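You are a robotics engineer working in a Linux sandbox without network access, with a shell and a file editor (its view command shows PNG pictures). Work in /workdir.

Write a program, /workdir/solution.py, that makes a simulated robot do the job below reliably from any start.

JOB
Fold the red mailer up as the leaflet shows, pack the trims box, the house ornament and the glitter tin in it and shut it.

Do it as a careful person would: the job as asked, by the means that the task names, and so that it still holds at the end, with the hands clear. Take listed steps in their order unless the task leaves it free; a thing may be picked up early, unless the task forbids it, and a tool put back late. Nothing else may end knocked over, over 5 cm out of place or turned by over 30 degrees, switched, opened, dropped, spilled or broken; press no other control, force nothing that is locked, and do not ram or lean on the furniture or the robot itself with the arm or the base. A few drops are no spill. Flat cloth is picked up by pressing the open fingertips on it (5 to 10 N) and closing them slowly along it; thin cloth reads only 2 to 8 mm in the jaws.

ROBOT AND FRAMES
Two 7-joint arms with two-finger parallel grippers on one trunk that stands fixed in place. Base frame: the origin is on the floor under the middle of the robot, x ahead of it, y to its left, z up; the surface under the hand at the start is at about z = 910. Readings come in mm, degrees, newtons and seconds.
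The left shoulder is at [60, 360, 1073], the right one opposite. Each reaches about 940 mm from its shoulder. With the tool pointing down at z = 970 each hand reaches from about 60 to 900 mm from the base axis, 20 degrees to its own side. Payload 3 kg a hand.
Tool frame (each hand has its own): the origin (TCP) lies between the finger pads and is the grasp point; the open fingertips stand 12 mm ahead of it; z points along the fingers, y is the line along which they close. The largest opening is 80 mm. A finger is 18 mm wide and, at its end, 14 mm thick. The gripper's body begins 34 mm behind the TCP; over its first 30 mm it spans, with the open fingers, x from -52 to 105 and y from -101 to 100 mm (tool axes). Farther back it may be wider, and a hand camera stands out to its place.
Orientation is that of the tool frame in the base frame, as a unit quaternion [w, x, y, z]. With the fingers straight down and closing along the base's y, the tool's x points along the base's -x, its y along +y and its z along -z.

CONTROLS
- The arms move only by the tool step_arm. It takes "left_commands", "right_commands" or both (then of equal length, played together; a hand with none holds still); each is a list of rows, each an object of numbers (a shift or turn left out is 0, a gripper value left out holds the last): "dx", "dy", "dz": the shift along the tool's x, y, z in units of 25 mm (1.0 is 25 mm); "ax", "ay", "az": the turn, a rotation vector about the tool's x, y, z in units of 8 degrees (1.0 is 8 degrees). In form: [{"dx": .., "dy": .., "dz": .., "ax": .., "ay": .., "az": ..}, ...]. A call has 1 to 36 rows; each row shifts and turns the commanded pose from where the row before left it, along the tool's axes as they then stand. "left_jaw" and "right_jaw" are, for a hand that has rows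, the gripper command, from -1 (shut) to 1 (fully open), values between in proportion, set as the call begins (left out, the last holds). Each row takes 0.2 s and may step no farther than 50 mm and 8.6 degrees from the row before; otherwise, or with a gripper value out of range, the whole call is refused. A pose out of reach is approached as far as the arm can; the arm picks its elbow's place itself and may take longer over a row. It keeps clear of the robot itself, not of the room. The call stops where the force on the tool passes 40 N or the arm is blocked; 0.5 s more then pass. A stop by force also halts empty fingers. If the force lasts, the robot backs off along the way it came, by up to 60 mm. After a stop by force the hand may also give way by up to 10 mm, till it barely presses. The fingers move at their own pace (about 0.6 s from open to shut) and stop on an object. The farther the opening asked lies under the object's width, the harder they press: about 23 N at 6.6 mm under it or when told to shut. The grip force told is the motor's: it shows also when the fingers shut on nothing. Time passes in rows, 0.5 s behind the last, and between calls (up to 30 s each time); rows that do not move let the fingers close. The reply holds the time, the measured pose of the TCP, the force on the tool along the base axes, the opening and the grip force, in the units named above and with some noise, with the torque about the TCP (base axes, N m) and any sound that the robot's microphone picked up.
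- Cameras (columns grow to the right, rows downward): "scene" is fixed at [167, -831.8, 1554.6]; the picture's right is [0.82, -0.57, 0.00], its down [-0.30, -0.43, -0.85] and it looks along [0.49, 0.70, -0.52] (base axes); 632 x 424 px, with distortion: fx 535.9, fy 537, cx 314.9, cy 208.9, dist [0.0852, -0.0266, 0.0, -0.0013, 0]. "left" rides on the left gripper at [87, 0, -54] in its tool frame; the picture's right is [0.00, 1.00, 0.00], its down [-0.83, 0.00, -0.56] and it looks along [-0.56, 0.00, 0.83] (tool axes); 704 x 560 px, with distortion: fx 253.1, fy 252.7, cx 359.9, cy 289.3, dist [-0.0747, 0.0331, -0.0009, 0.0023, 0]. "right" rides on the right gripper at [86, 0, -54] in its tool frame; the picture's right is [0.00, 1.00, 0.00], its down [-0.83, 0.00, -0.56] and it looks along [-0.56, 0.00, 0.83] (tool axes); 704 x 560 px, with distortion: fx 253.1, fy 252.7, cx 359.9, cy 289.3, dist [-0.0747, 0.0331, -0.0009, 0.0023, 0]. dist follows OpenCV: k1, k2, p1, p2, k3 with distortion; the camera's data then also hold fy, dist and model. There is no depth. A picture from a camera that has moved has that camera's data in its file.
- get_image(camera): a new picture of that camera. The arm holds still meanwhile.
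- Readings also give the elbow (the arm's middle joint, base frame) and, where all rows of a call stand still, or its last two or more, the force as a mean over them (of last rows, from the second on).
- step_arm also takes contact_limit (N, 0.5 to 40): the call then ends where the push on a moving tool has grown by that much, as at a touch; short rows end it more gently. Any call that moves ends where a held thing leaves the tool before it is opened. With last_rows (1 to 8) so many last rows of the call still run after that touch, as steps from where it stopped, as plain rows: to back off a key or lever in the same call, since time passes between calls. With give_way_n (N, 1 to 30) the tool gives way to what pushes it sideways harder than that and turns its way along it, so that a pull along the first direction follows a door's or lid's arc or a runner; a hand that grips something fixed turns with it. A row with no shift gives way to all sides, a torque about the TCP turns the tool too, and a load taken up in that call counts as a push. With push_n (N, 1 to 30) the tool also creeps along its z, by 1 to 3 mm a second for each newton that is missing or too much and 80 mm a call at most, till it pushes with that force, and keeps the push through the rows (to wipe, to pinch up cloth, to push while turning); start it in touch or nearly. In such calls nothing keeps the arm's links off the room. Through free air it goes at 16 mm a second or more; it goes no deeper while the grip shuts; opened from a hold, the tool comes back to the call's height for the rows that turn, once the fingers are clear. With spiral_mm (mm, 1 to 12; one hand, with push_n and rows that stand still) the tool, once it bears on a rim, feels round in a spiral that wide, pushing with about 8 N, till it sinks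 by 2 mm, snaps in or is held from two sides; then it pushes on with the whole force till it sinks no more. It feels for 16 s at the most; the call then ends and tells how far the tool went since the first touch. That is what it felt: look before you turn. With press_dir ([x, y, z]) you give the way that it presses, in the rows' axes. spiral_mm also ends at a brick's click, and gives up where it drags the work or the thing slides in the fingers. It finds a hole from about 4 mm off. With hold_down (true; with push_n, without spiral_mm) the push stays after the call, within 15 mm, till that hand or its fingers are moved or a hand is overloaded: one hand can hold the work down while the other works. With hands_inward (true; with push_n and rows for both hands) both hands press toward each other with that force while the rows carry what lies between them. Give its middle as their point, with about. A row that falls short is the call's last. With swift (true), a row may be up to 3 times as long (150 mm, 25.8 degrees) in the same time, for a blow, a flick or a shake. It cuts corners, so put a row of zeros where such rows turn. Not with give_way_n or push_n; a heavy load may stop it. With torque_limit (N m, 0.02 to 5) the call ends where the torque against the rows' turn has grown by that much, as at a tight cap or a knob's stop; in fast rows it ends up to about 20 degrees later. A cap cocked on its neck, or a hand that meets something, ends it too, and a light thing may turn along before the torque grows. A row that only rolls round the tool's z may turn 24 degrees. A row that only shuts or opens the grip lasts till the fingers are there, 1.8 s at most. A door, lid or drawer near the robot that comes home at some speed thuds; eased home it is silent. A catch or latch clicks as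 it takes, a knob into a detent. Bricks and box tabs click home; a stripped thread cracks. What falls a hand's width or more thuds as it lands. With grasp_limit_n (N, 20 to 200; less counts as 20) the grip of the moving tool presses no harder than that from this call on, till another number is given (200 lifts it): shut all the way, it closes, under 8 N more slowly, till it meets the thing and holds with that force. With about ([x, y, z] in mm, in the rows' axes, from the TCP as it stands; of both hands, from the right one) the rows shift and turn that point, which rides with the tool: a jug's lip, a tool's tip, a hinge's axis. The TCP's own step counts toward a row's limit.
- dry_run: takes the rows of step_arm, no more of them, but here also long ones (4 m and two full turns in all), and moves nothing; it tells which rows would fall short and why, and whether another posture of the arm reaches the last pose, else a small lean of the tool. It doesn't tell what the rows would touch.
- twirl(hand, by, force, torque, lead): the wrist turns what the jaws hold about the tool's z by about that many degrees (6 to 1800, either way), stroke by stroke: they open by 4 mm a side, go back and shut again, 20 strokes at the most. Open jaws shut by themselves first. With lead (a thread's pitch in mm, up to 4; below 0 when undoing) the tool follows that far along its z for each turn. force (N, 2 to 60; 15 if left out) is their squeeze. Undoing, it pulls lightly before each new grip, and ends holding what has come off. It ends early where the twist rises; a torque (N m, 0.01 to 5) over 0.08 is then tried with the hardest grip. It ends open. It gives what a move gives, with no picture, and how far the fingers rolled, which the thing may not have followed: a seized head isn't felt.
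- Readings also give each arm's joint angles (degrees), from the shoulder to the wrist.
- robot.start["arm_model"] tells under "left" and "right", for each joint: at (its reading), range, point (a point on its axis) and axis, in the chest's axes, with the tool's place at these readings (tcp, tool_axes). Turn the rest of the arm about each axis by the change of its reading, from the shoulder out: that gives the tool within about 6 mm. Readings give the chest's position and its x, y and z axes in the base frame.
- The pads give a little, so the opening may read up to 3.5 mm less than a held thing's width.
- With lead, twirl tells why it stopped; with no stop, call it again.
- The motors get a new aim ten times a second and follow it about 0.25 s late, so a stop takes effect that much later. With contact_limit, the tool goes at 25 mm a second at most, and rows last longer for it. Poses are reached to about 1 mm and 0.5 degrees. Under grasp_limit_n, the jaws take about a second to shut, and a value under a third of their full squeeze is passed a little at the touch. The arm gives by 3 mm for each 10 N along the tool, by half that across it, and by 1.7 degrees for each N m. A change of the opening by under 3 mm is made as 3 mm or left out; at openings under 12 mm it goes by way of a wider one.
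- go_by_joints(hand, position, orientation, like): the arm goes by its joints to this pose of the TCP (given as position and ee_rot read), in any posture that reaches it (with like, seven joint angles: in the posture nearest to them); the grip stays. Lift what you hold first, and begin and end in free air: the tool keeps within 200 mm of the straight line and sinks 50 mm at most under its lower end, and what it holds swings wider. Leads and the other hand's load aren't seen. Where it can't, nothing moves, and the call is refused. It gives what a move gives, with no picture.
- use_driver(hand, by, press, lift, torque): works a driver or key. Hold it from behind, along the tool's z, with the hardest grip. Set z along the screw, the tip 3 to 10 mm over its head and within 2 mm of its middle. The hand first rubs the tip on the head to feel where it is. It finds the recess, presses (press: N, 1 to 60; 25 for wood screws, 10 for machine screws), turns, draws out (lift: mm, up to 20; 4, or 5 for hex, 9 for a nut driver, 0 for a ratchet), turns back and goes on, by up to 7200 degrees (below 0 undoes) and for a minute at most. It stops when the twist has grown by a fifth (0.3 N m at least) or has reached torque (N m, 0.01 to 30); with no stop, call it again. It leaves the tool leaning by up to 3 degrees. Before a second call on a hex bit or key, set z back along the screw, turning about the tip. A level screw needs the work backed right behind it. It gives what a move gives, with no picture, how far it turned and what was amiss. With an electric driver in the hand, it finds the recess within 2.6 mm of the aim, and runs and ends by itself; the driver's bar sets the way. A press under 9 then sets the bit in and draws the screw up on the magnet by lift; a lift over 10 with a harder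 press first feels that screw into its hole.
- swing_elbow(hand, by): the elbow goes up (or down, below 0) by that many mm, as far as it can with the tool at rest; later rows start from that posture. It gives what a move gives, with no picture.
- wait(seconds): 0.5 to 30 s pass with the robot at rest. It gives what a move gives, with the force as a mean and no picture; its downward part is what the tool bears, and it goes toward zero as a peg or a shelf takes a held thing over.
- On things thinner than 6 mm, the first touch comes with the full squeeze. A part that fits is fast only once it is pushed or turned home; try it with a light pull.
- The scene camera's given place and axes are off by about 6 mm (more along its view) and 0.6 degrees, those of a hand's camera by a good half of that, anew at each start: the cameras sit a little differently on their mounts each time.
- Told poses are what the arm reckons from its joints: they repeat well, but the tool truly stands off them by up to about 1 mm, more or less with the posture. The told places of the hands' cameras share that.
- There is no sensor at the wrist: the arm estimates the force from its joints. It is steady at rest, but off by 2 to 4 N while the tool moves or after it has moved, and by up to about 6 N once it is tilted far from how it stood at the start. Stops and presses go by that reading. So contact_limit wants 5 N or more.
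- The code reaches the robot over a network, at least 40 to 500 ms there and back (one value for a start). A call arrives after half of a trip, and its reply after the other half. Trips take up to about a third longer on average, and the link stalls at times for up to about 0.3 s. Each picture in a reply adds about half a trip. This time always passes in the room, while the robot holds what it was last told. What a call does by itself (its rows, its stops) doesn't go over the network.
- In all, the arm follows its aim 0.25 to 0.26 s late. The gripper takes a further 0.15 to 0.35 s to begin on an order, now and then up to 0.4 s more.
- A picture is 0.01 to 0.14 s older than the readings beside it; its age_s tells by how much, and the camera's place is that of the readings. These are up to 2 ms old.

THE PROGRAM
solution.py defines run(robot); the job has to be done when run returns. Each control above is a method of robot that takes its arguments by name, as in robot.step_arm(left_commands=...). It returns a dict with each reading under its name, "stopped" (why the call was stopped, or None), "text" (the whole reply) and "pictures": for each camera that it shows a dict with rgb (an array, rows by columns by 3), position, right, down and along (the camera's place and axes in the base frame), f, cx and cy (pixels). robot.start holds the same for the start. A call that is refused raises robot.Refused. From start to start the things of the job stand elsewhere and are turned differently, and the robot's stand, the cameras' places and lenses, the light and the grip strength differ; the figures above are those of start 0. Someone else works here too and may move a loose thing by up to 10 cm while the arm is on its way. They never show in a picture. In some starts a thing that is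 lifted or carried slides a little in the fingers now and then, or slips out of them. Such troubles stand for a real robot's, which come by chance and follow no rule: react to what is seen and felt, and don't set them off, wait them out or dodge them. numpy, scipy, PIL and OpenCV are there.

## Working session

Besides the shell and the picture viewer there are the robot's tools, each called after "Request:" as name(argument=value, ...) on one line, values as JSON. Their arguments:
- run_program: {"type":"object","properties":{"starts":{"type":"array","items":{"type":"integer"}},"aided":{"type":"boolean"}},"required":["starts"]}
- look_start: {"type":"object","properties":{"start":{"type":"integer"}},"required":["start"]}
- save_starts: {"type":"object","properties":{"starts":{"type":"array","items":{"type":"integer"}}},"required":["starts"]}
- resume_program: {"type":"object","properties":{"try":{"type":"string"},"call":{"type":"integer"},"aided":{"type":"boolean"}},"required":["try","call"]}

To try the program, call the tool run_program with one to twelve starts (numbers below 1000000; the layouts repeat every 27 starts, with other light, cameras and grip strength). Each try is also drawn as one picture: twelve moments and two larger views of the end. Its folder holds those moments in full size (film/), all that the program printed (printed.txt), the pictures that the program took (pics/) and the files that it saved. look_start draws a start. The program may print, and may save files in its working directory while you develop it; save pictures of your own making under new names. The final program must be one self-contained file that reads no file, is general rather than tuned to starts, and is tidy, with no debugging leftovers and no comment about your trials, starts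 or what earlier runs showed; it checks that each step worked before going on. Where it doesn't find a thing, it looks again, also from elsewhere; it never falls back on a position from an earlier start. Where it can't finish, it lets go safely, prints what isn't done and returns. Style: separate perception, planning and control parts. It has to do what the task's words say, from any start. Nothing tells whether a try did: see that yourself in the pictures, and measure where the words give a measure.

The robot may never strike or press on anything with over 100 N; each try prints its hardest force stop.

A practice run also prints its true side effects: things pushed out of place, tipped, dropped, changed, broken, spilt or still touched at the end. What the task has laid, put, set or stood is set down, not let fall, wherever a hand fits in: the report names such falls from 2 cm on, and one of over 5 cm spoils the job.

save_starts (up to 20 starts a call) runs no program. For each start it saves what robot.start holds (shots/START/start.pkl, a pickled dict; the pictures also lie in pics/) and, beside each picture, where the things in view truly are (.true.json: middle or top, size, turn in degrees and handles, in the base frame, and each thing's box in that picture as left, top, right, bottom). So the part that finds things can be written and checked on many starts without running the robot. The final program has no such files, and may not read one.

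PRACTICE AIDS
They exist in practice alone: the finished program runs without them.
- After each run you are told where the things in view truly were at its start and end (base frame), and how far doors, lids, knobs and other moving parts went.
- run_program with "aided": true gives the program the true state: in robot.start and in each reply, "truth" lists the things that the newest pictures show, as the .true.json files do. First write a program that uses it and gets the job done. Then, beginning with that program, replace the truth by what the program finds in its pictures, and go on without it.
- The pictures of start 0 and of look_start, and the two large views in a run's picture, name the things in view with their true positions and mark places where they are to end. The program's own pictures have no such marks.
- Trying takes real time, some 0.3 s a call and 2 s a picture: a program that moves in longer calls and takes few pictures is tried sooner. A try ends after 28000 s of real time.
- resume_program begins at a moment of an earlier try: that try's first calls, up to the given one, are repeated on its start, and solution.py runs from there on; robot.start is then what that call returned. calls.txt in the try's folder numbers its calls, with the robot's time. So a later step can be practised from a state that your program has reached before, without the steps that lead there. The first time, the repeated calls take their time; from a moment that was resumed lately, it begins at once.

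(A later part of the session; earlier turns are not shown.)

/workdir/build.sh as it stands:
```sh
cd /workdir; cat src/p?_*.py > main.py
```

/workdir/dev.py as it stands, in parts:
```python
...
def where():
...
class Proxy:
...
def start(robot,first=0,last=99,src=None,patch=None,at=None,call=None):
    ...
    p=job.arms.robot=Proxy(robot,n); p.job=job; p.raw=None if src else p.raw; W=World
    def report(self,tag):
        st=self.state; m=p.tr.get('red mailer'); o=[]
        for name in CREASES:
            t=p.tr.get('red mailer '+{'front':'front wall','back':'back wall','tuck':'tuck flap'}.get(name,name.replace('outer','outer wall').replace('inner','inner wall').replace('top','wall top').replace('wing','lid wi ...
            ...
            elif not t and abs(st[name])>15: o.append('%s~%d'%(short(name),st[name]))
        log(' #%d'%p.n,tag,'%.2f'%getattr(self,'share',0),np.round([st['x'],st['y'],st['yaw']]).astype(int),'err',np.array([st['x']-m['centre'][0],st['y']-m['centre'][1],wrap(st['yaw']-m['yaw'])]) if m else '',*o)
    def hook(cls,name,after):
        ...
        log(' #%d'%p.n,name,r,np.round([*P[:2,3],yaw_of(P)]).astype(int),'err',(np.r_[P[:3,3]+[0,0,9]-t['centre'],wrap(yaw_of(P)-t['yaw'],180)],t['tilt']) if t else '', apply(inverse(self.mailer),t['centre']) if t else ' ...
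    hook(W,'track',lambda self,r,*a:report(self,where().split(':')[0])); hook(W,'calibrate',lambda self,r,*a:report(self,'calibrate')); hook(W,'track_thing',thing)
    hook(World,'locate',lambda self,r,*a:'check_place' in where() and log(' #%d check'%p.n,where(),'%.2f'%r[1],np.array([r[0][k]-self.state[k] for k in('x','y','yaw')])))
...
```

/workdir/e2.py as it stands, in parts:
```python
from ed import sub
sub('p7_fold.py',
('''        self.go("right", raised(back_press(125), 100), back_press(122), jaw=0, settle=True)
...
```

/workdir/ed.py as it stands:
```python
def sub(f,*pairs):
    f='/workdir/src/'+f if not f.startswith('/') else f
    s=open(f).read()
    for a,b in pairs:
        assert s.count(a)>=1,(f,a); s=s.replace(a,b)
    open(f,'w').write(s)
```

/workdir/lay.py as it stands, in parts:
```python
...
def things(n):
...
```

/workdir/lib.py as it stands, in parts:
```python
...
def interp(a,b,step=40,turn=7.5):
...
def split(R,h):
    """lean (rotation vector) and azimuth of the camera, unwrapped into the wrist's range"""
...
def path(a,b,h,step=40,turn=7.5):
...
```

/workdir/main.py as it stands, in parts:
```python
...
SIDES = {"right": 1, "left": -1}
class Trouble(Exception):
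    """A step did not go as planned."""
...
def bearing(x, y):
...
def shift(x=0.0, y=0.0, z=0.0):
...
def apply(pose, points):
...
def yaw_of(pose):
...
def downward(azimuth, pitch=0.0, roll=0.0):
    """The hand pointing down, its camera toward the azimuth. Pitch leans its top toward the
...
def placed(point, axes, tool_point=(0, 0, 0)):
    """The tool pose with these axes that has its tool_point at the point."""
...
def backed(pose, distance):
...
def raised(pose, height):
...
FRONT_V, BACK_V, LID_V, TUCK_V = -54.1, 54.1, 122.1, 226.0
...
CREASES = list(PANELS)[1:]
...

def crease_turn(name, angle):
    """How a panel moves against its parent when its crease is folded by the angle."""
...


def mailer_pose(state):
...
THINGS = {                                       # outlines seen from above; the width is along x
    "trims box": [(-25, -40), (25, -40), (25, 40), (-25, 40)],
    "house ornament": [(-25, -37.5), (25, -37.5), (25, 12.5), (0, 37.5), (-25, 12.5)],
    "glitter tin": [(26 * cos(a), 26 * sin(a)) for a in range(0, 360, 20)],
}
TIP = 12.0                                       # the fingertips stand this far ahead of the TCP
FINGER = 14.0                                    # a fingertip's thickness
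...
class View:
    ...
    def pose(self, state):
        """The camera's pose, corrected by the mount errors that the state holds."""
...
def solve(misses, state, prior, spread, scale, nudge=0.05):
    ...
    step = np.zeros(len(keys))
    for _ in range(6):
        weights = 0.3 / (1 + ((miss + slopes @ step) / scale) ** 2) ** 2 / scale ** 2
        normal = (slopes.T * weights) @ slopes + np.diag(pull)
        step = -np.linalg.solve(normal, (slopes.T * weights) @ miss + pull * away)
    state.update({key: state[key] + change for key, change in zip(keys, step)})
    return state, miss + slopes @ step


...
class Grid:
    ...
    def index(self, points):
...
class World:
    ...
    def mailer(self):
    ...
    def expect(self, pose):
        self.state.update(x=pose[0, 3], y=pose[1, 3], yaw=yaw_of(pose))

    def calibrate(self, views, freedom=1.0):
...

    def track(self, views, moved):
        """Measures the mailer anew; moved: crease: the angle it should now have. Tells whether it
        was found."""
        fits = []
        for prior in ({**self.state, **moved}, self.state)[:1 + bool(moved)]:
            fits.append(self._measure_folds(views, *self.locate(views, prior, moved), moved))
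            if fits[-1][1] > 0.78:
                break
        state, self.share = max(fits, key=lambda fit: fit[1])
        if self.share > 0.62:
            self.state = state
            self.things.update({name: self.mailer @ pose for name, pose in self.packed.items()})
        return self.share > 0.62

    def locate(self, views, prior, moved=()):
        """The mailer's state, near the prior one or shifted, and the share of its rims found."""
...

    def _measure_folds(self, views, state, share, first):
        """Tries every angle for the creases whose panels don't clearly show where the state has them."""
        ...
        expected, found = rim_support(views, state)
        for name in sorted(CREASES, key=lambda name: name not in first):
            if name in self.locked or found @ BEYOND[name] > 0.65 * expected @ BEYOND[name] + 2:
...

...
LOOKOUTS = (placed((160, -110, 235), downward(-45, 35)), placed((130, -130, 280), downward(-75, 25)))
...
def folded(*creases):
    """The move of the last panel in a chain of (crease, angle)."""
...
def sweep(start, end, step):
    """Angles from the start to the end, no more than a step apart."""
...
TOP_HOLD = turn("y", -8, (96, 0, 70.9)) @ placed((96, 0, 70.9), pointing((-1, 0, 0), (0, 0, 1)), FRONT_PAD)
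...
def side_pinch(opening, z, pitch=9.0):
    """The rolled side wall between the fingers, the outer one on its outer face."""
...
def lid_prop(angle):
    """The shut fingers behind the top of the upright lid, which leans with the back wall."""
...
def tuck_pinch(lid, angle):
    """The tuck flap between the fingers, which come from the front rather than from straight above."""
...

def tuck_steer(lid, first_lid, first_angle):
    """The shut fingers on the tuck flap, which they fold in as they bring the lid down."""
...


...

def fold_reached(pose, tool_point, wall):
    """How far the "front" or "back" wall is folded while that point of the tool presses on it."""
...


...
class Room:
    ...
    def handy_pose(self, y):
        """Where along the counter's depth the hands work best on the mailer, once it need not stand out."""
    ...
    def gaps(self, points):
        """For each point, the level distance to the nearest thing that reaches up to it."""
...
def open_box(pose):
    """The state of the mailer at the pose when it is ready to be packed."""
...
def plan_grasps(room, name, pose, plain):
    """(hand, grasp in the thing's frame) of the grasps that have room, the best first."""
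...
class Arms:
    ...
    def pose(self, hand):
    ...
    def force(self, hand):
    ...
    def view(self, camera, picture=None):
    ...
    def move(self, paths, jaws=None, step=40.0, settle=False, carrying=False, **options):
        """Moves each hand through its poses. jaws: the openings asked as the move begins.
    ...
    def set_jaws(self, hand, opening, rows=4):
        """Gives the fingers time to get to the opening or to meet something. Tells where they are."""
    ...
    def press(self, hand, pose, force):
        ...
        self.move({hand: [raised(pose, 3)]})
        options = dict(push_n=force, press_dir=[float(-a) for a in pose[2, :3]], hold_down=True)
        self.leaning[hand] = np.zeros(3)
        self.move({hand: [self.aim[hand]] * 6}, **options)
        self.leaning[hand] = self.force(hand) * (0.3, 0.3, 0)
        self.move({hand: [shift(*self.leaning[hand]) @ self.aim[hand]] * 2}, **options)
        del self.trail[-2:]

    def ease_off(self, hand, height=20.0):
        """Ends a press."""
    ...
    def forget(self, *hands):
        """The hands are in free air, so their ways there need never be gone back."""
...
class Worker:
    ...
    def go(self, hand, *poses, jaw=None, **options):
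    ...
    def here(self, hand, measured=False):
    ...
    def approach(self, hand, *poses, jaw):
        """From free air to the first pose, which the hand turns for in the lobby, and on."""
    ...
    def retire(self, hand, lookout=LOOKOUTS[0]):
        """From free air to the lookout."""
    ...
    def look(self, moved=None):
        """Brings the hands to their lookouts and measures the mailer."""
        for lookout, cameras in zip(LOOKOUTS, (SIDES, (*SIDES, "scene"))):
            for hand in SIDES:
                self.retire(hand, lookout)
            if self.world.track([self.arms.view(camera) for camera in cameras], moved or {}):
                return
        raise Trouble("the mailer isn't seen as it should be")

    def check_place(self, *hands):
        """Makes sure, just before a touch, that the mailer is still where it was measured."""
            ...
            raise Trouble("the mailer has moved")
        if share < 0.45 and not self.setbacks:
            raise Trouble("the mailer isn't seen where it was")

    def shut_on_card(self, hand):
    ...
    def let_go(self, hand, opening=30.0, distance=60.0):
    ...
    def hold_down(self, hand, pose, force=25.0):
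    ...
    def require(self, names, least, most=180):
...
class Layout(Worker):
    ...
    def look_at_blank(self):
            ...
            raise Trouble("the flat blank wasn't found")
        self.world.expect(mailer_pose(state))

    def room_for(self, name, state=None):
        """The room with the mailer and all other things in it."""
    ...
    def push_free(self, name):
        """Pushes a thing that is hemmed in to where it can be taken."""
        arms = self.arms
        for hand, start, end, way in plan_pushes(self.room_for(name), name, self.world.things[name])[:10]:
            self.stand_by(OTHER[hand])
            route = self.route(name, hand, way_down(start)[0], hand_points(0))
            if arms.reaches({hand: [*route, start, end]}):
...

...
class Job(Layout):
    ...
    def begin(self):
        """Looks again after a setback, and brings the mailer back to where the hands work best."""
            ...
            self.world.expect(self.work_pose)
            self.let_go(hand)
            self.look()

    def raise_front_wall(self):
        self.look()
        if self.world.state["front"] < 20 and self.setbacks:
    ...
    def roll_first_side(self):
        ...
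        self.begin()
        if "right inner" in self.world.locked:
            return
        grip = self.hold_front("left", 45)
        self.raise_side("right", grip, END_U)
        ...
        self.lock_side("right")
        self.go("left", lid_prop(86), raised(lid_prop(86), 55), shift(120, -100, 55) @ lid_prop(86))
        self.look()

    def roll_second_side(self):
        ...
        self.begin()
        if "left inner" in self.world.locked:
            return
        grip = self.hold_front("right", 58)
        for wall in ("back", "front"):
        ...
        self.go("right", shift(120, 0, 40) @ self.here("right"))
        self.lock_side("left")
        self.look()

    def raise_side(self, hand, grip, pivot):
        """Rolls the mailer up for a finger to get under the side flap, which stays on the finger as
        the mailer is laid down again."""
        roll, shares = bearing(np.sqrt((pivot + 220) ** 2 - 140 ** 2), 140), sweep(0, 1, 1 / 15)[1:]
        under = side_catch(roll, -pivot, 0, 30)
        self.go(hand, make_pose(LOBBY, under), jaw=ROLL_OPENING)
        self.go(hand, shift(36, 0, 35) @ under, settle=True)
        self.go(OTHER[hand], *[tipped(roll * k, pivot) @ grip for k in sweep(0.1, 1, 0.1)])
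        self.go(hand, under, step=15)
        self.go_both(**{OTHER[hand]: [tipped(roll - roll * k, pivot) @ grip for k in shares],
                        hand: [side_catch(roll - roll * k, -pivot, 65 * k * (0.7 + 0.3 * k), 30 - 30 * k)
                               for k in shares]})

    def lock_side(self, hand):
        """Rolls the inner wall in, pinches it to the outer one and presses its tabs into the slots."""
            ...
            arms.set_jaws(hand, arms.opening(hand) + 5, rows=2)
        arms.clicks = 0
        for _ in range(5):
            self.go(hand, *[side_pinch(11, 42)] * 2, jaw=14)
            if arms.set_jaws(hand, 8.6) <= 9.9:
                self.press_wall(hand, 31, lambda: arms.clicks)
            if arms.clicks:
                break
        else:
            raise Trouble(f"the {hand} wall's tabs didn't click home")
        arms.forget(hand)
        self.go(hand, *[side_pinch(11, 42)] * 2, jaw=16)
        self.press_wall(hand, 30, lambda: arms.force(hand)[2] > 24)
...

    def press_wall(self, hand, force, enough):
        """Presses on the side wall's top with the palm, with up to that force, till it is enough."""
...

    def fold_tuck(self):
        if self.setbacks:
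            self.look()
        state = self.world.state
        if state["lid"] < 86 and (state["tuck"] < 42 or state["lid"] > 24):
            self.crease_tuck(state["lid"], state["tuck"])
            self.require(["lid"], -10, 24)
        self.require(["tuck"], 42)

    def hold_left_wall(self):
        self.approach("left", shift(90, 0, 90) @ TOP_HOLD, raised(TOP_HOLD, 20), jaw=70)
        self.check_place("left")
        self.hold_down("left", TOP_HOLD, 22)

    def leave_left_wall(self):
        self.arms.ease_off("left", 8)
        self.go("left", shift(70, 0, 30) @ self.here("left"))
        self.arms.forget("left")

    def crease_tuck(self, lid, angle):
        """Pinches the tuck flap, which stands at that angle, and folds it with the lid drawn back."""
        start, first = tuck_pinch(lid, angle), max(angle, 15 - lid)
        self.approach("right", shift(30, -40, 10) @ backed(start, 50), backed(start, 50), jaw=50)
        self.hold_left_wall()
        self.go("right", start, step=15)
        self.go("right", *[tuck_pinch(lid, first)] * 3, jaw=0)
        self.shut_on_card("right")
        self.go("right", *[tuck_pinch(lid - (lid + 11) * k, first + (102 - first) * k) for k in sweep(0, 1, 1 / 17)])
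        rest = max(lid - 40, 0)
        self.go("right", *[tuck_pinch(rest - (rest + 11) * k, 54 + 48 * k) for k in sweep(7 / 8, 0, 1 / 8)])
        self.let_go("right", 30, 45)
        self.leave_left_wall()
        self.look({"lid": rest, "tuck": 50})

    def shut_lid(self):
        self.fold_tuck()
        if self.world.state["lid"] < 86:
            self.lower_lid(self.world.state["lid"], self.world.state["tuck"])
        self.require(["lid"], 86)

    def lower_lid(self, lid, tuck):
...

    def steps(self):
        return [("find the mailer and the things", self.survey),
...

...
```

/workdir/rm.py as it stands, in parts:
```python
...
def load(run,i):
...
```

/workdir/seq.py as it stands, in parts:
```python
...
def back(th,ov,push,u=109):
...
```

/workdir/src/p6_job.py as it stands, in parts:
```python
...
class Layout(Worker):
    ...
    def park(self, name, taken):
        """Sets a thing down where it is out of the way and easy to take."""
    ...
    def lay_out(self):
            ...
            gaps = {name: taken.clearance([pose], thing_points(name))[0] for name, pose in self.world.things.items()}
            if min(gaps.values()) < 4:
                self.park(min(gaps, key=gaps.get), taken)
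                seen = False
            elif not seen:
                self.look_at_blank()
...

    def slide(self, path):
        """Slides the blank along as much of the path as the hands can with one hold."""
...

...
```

```bash
cd /workdir; cat > e1.py <<'EOF'
from ed import sub
import re
s=open('src/p4_poses.py').read()
a=s.index('def tuck_steer'); b=s.index('def fold_reached')
s=s[:a]+'''STRADDLE = 36.0                                  # the opening with which the fingers take the lid's corner


def tuck_steer(lid, angle):
    """The front finger on the tuck flap. As that folds, the rear one comes to lie on the lid."""
    tuck = folded(("back", 89), ("lid", lid), ("tuck", angle))
    axes = downward(0, 0, max(lid + angle / 2 - 91, 12))
    tip = np.array([(0, STRADDLE / 2, TIP), (0, STRADDLE / 2 + FINGER, TIP)])
    stand_off = (apply(axes, tip - tip[0]) @ tuck[:3, 2]).max()
    return placed(apply(tuck, (0, TUCK_V + 31, -stand_off)), axes, tip[0])


def lid_press(angle):
    """The rear finger on top of the lid, while the front one moves out in front of the box."""
    point = apply(folded(("back", 89), ("lid", angle)), (0, TUCK_V - np.interp(angle, (64, 78), (31, 17)), 0))
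    return placed(point, downward(0, 0, np.interp(angle, (64, 74), (29, 8))), (0, -STRADDLE / 2, TIP))


def closing_stroke(lid, tuck):
    """From a lid and a tuck flap at these angles to the shut box, with the flap inside the front wall."""
    folding = [(lid - 2 + (51 - lid) * k, tuck - 3 + (118 - tuck) * k * (0.8 + 0.2 * k)) for k in sweep(0, 1, 1 / 24)]
    entering = [(49 + 15 * k, 115 - 3 * k) for k in sweep(0.1, 1, 0.1)]
    return [*itertools.starmap(tuck_steer, folding + entering),
            *map(lid_press, (*sweep(65, 77, 1.5), *sweep(78, 93, 0.9)))]


'''+s[b:]
open('src/p4_poses.py','w').write(s)

s=open('src/p7_fold.py').read()
a=s.index('    def fold_tuck'); b=s.index('    def steps')
s=s[:a]+'''    def fold_tuck(self):
        self.begin()
        state = self.world.state
        if state["tuck"] < 42:
            self.crease_tuck(state["lid"], state["tuck"])
        self.require(["tuck"], 42)

    def hold_left_wall(self):
        self.approach("left", shift(90, 0, 90) @ TOP_HOLD, raised(TOP_HOLD, 20), jaw=70)
        self.check_place("left")
        self.hold_down("left", TOP_HOLD, 18)

    def leave_left_wall(self):
        self.arms.ease_off("left", 8)
        self.go("left", shift(70, 0, 30) @ self.here("left"))
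        self.arms.forget("left")

    def crease_tuck(self, lid, angle):
        """Pinches the tuck flap, which stands at that angle, and folds it with the lid drawn back."""
        start, first = tuck_pinch(lid, angle), max(angle, 15 - lid)
        self.approach("right", shift(30, -40, 10) @ backed(start, 50), backed(start, 50), jaw=50)
        self.hold_left_wall()
        self.go("right", start, step=15)
        self.go("right", *[tuck_pinch(lid, first)] * 3, jaw=0)
        self.shut_on_card("right")
        self.go("right", *[tuck_pinch(lid - (lid + 11) * k, first + (102 - first) * k) for k in sweep(0, 1, 1 / 17)])
        rest = max(lid - 40, 0)
        self.go("right", *[tuck_pinch(rest - (rest + 11) * k, 54 + 48 * k) for k in sweep(7 / 8, 0, 1 / 8)])
        self.let_go("right", 30, 45)
        self.leave_left_wall()
        self.look({"lid": rest, "tuck": 50})

    def shut_lid(self):
        if self.setbacks:
            self.fold_tuck()
        lid, tuck = self.world.state["lid"], self.world.state["tuck"]
        if lid < 87:
            inside = lid > 58 and tuck > 90
            stroke = list(map(lid_press, sweep(lid - 4, 93, 0.9))) if inside else closing_stroke(lid, tuck)
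            self.approach("right", shift(40, -70, 35) @ stroke[0], raised(stroke[0], 25), jaw=STRADDLE)
            self.hold_left_wall()
            self.go("right", *stroke, *stroke[-1:] * 10, step=10)
            self.go("right", raised(stroke[-1], 90), step=10)
            self.arms.forget("right")
            self.leave_left_wall()
            self.look({"lid": 91, "tuck": 88})
        self.require(["lid"], 87)

'''+s[b:]
open('src/p7_fold.py','w').write(s)

sub('p7_fold.py',
('''        if "right inner" in self.world.locked:
            return
''','''        if self.is_rolled("right"):
            return
'''),
('''        if "left inner" in self.world.locked:
            return
''','''        if self.is_rolled("left"):
            return
'''),
('''shift(120, -100, 55) @ lid_prop(86))
        self.look()
''','''shift(120, -100, 55) @ lid_prop(86))
        self.check_rolled("right")
'''),
('''        self.lock_side("left")
        self.look()
''','''        self.lock_side("left")
        self.check_rolled("left")

    def is_rolled(self, hand):
        """Whether that side is done: an outer wall stays upright only once its inner wall is locked."""
        if self.world.state[f"{hand} outer"] > 80:
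            self.world.state.update(rolled_side(hand))
            self.world.locked.update(rolled_side(hand))
        return f"{hand} outer" in self.world.locked

    def check_rolled(self, hand):
        self.look({**rolled_side(hand), "front": 88, "back": 89})
        if not self.is_rolled(hand):
            raise Trouble(f"the {hand} wall didn't stay up")
'''),
('''        arms = self.arms
        self.go(hand, *map(side_roll, range(156, 237, 4)))
''','''        arms = self.arms
        arms.clicks = 0
        self.go(hand, *map(side_roll, range(156, 237, 4)))
'''),
('''        arms.clicks = 0
        for _ in range(5):
            self.go(hand, *[side_pinch(11, 42)] * 2, jaw=14)
            if arms.set_jaws(hand, 8.6) <= 9.9:
                self.press_wall(hand, 31, lambda: arms.clicks)
            if arms.clicks:
                break
        else:
            raise Trouble(f"the {hand} wall's tabs didn't click home")
        arms.forget(hand)
''','''        for _ in range(6):
            if not arms.clicks:
                self.go(hand, *[side_pinch(11, 42)] * 2, jaw=14)
                if arms.set_jaws(hand, 8.6) <= 9.9:
                    self.press_wall(hand, 31, lambda: arms.clicks)
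        arms.forget(hand)
'''),
('''        self.let_go(hand)
        walls = [f"{hand} {name}" for name in ("outer", "top", "inner", "front ear", "back ear")]
        self.world.state.update(dict.fromkeys(walls, 89.5), front=88, back=89)
        self.world.locked.update(walls)
''','''        self.let_go(hand)
'''))
sub('p1_model.py',('''def crease_turn(name''','''def rolled_side(side):
    """The angles of that side's creases once its wall is rolled in."""
    return {f"{side} {name}": 89.5 for name in ("outer", "top", "inner", "front ear", "back ear")}


def crease_turn(name'''))
sub('p5_control.py',('''        options = dict(push_n=force, press_dir=[float(-a) for a in pose[2, :3]], hold_down=True)
        self.leaning[hand] = np.zeros(3)
        self.move({hand: [self.aim[hand]] * 6}, **options)
        self.leaning[hand] = self.force(hand) * (0.3, 0.3, 0)
        self.move({hand: [shift(*self.leaning[hand]) @ self.aim[hand]] * 2}, **options)
        del self.trail[-2:]
''','''        options = dict(press_dir=[float(-a) for a in pose[2, :3]], hold_down=True)
        self.leaning[hand] = np.zeros(3)
        for push in (9, force):
            self.move({hand: [self.aim[hand]] * 5}, push_n=push, **options)
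        self.leaning[hand] = self.force(hand) * (0.3, 0.3, 0)
        self.move({hand: [shift(*self.leaning[hand]) @ self.aim[hand]] * 2}, push_n=force, **options)
        del self.trail[-3:]
'''))
sub('p6_job.py',('''        """Brings the hands to their lookouts and measures the mailer."""
        for lookout, cameras in zip(LOOKOUTS, (SIDES, (*SIDES, "scene"))):
            for hand in SIDES:
                self.retire(hand, lookout)
            if self.world.track([self.arms.view(camera) for camera in cameras], moved or {}):
                return
        raise Trouble("the mailer isn't seen as it should be")
''','''        """Brings the hands to their lookouts and measures the mailer, with more views if it isn't as
        expected. moved: crease: the angle it should now have."""
        world, views, moved = self.world, [], moved or {}
        for lookout, cameras in zip(LOOKOUTS, (SIDES, (*SIDES, "scene"))):
            for hand in SIDES:
                self.retire(hand, lookout)
            views += [self.arms.view(camera) for camera in cameras]
            state, share = world.track(views, moved, CREASES if self.setbacks else moved)
            if share > 0.62 and all(abs(state[name] - moved.get(name, world.state[name])) < 15 for name in CREASES):
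                break
        if share < 0.6:
            raise Trouble("the mailer isn't seen as it should be")
        world.accept(state)
'''),('share < 0.45 and','share < 0.35 and'),
('self.world.expect(mailer_pose(state))','self.world.expect(mailer_pose(state))'))
sub('p3_world.py',('''    def track(self, views, moved):
        """Measures the mailer anew; moved: crease: the angle it should now have. Tells whether it
        was found."""
''','''    def accept(self, state):
        self.state = state
        self.things.update({name: self.mailer @ pose for name, pose in self.packed.items()})

    def track(self, views, moved, suspects):
        """The mailer's state and the share of its rims found. moved: crease: the angle it should now
        have; suspects: the creases that may stand at any angle."""
'''),
('''*self.locate(views, prior, moved), moved))''','''*self.locate(views, prior, moved), suspects))'''),
('''        state, self.share = max(fits, key=lambda fit: fit[1])
        if self.share > 0.62:
            self.state = state
            self.things.update({name: self.mailer @ pose for name, pose in self.packed.items()})
        return self.share > 0.62
''','''        return max(fits, key=lambda fit: fit[1])
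'''),
('''state, share, first):''','''state, share, suspects):'''),
('''sorted(CREASES, key=lambda name: name not in first):''','''suspects:'''),
('''        self.state.update(x=pose[0, 3], y=pose[1, 3], yaw=yaw_of(pose))
''','''        self.accept({**self.state, "x": pose[0, 3], "y": pose[1, 3], "yaw": yaw_of(pose)})
'''))
sub('p6_job.py',('CREASES if self.setbacks else moved)','[*moved, *CREASES * bool(self.setbacks)])'))
sub('/workdir/dev.py',("def report(self,tag):\n        st=self.state;","def report(self,tag,st=None,share=0):\n        st=st or self.state;"),("getattr(self,'share',0)","share"),
("report(self,where().split(':')[0]))","report(self,where().split(':')[0],*r))"))
EOF
cp -r src src_bak3; python e1.py; bash build.sh; cat > solution.py <<'EOF'
import sys; sys.path.insert(0,'/workdir')
import dev
def run(robot): dev.start(robot,first=13,src='096_start24')
EOF
python - <<'EOF'
import sys; sys.path.insert(0,'/workdir')
from main import *
np.set_printoptions(precision=1,suppress=True)
for l,t in((0,49),(36,66)):
  S=closing_stroke(l,t); print(len(S))
  for P in S[::4]: print(P[:3,3], round(bearing(-P[2,2],P[1,2])),end=' ; ')
  print()
EOF
```

```text
62
[  0.   64.6 220.6] 12 ; [  0.   38.5 212.7] 12 ; [  0.   15.9 197.9] 12 ; [  0.   -0.3 177.9] 12 ; [  0.  -10.7 159.9] 12 ; [  0.  -16.3 142. ] 12 ; [  0.  -18.3 126.2] 16 ; [  0.  -24.3 118.2] 21 ; [  0.  -29.4 109.6] 26 ; [  0.  -34.  105.9] 24 ; [  0.  -41.4 105. ] 11 ; [  0.  -48.5  99.9] 8 ; [  0.  -49.7  94.6] 8 ; [  0.  -50.5  89.4] 8 ; [  0. -51.  84.] 8 ; [  0.  -51.1  78.7] 8 ; 
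62
[  0.  -17.3 171.8] 12 ; [  0.  -20.2 162.6] 12 ; [  0.  -22.1 154.6] 12 ; [  0.  -22.8 146.6] 12 ; [  0.  -22.2 138.8] 12 ; [  0.  -20.3 131.6] 12 ; [  0.  -18.3 126.2] 16 ; [  0.  -24.3 118.2] 21 ; [  0.  -29.4 109.6] 26 ; [  0.  -34.  105.9] 24 ; [  0.  -41.4 105. ] 11 ; [  0.  -48.5  99.9] 8 ; [  0.  -49.7  94.6] 8 ; [  0.  -50.5  89.4] 8 ; [  0. -51.  84.] 8 ; [  0.  -51.1  78.7] 8 ; 
```

Request:
resume_program(try="096_start24", call=719, aided=true)

```text
start 24: the program ran to its end; ended at 1191 s after 30 calls; force stops 0; side effects: none; picture: runs/097_start24/film.png
truly, at the start (base frame, mm): red mailer middle [682.0, 165.0, 911.0], turned 37.0 degrees; trims box middle [817.0, -158.0, 919.0], turned 36.0 degrees; red mailer inside top [679.0, 169.0, 913.0], turned 37.0 degrees; house ornament middle [577.0, -154.0, 919.0], turned 165.0 degrees; glitter tin middle [672.0, -57.0, 919.0], turned 79.0 degrees; window wall middle [492.0, -290.0, 949.0], turned -135.0 degrees; window wall middle [522.0, -320.0, 949.0], turned -135.0 degrees; red mailer left lid wing middle [488.0, 238.0, 911.0], turned to 0.0 degrees (shut 90.0, open 0.0); red mailer lid middle [578.0, 305.0, 911.0], turned to -0.0 degrees (shut 90.0, open 0.0); red door gable middle [552.0, -350.0, 975.0], turned -135.0 degrees; red mailer tuck flap middle [528.0, 372.0, 911.0], turned to -0.0 degrees (shut 90.0, open 0.0); red mailer left back ear middle [535.0, 164.0, 911.0], turned to 0.0 degrees (shut 90.0, open 0.0); red mailer back wall middle [629.0, 236.0, 911.0], turned to -0.0 degrees (shut 90.0, open 0.0); blue window gable middle [581.0, -380.0, 975.0], turned -135.0 degrees; snowy tree middle [615.0, -257.0, 957.0], turned -90.0 degrees; wall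 holder middle [537.0, -335.0, 919.0], turned -135.0 degrees
truly, at the end (base frame, mm): red mailer right wall top middle [574.0, 4.0, 980.0], turned to 88.2 degrees (shut 90.0, open 0.0); red mailer left wall top middle [574.0, 195.0, 980.0], turned to 90.0 degrees (shut 90.0, open 0.0); red mailer left front ear middle [544.0, 195.0, 944.0], turned to 89.5 degrees (shut 90.0, open 0.0); red mailer right lid wing middle [575.0, 13.0, 953.0], turned to 91.1 degrees (shut 90.0, open 0.0); red mailer left lid wing middle [576.0, 186.0, 953.0], turned to 91.1 degrees (shut 90.0, open 0.0); red mailer right outer wall middle [574.0, 1.0, 946.0], turned to 89.6 degrees (shut 90.0, open 0.0); red mailer left outer wall middle [574.0, 198.0, 946.0], turned to 89.6 degrees (shut 90.0, open 0.0); red mailer right inner wall middle [574.0, 8.0, 946.0], turned to 91.2 degrees (shut 90.0, open 0.0); red mailer left inner wall middle [574.0, 191.0, 946.0], turned to 89.4 degrees (shut 90.0, open 0.0); red mailer lid middle [574.0, 100.0, 978.0], turned to 90.9 degrees (shut 90.0, open 0.0); red mailer front wall middle [520.0, 100.0, 945.0], turned to 89.3 degrees (shut 90.0, open 0.0); red mailer tuck flap middle [523.0, 100.0, 945.0], turned to 88.7 degrees (shut 90.0, open 0.0); window wall middle [492.0, -290.0, 949.0], turned -135.0 degrees; snowy tree middle [615.0, -257.0, 957.0], turned -90.0 degrees; window wall middle [522.0, -320.0, 949.0], turned -135.0 degrees; red door gable middle [552.0, -350.0, 975.0], turned -135.0 degrees
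truly, parts that move: red mailer left lid wing turns from 90 (shut) to 0 (open) degrees: 0 at the start, -0.7 to 170.4 on the way, 91.1 at the end; red mailer lid turns from 90 (shut) to 0 (open) degrees: -0 at the start, -6.5 to 90.9 on the way, 90.9 at the end; red mailer tuck flap turns from 90 (shut) to 0 (open) degrees: -0 at the start, -0 to 111.6 on the way, 88.7 at the end; red mailer left back ear turns from 90 (shut) to 0 (open) degrees: 0 at the start, -28.8 to 135.2 on the way, 89.5 at the end; red mailer back wall turns from 90 (shut) to 0 (open) degrees: -0 at the start, -0.1 to 149 on the way, 91 at the end; red mailer left front ear turns from 90 (shut) to 0 (open) degrees: -0 at the start, -26.2 to 124.1 on the way, 89.5 at the end; red mailer right lid wing turns from 90 (shut) to 0 (open) degrees: 0 at the start, -1.5 to 170.2 on the way, 91.1 at the end; red mailer left outer wall turns from 90 (shut) to 0 (open) degrees: -0 at the start, -0.1 to 90.4 on the way, 89.6 at the end
```

```bash
cd /workdir; cat rm.py | head -30; cat > t19.py <<'EOF'
import sys,rm
from main import *
np.set_printoptions(precision=0,suppress=True)
for run in sys.argv[1:]:
    j=rm.load(run,1)
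    later=open_box(j.room.handy_pose(j.work_pose[1,3]))
    flat={**j.world.state,'x':j.work_pose[0,3],'y':j.work_pose[1,3],'yaw':yaw_of(j.work_pose)}
    print(run,[(n[:4],j.world.things[n][:2,3],[len(plan_grasps(j.room_for(n,st),n,j.world.things[n],pl)) for st in (None,flat,later) for pl in (True,False)]) for n in THINGS])
EOF
python t19.py 096_start6 096_start3 096_start15 096_start22 094_start0 096_start24 096_start16
```

```text
"""rm.load(run,i) -> job ; rm.draw(job) -> map picture"""
import pickle,cv2
from main import *
np.set_printoptions(precision=1,suppress=True,linewidth=200)
def load(run,i):
    J=Job.__new__(Job); d=pickle.load(open(f'runs/{run}/job{i}.pkl','rb')); J.__dict__.update(d); return J
def draw(room,things={},state=None,pts=()):
    h=room.holding(things,state).heights; im=cv2.applyColorMap(np.uint8(np.clip(h*0.85+(h>0)*25,0,255)),cv2.COLORMAP_JET)[...,::-1].copy(); im[h==0]=0
    for n,P in things.items(): im[room.footprint(n,P)]=255
    for p in pts:
        i=np.rint(MAP.index(p)).astype(int).clip(0,np.array(h.shape)-1); im[i[...,0],i[...,1]]=(255,0,255)
    return cv2.resize(im[::-1,::-1],None,fx=2,fy=2,interpolation=cv2.INTER_NEAREST)
096_start6 [('trim', array([ 735., -157.]), [0, 11, 0, 11, 0, 9]), ('hous', array([ 608., -184.]), [1, 57, 1, 57, 1, 50]), ('glit', array([870., -50.]), [0, 2, 0, 2, 0, 0])]
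096_start3 [('trim', array([ 800., -122.]), [0, 0, 0, 0, 0, 0]), ('hous', array([ 612., -283.]), [0, 15, 0, 15, 0, 15]), ('glit', array([ 793., -243.]), [3, 24, 3, 24, 3, 23])]
096_start15 [('trim', array([ 852., -222.]), [0, 6, 0, 6, 0, 6]), ('hous', array([ 663., -222.]), [0, 2, 0, 2, 0, 2]), ('glit', array([ 771., -133.]), [21, 129, 21, 129, 21, 124])]
096_start22 [('trim', array([ 728., -215.]), [1, 49, 1, 49, 1, 47]), ('hous', array([ 531., -288.]), [0, 24, 0, 24, 0, 24]), ('glit', array([ 609., -327.]), [4, 54, 4, 54, 4, 54])]
094_start0 [('trim', array([ 668., -225.]), [0, 20, 0, 20, 0, 20]), ('hous', array([481., -78.]), [2, 104, 2, 104, 1, 42]), ('glit', array([ 474., -222.]), [3, 34, 3, 34, 3, 34])]
096_start24 [('trim', array([ 814., -154.]), [0, 7, 0, 7, 0, 7]), ('hous', array([ 579., -154.]), [1, 42, 1, 42, 1, 42]), ('glit', array([672., -56.]), [20, 199, 20, 199, 20, 161])]
096_start16 [('trim', array([ 612., -271.]), [1, 51, 1, 51, 1, 42]), ('hous', array([ 515., -196.]), [2, 110, 2, 110, 2, 79]), ('glit', array([ 747., -238.]), [0, 24, 0, 24, 0, 17])]
```

```bash
cd /workdir; cat > e2.py <<'EOF'
from ed import sub
sub('p6_job.py',('''            if min(gaps.values()) < 4:
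                self.park(min(gaps, key=gaps.get), taken)
                seen = False
''','''            movers = [name for name in sorted(gaps, key=gaps.get) if gaps[name] < 4 or arrived and self.is_behind(name)]
            if movers:
                self.park(movers[0], taken)
                seen = False
'''),
('''    def slide(self, path):''','''    def is_behind(self, name):
        """Whether a thing can be taken now, but hardly once the box stands in the arm's way."""
        now, later = (len(plan_grasps(self.room_for(name, state), name, self.world.things[name], False))
                      for state in (None, open_box(self.room.handy_pose(self.work_pose[1, 3]))))
        return later < min(now, 3) and not self.setbacks

    def slide(self, path):'''),
('''            state, share = world.track(views, moved, [*moved, *CREASES * bool(self.setbacks)])
''','''            state, share = world.track(views, moved, suspects)
'''),
('''        for lookout, cameras in zip(LOOKOUTS''','''        suspects = sorted(CREASES, key=lambda name: name not in moved) if self.setbacks else moved
        for lookout, cameras in zip(LOOKOUTS'''))
EOF
python e2.py; bash build.sh; cat > solution.py <<'EOF'
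import sys; sys.path.insert(0,'/workdir')
import dev
def run(robot): dev.start(robot)
EOF
```

```text
(no output)
```

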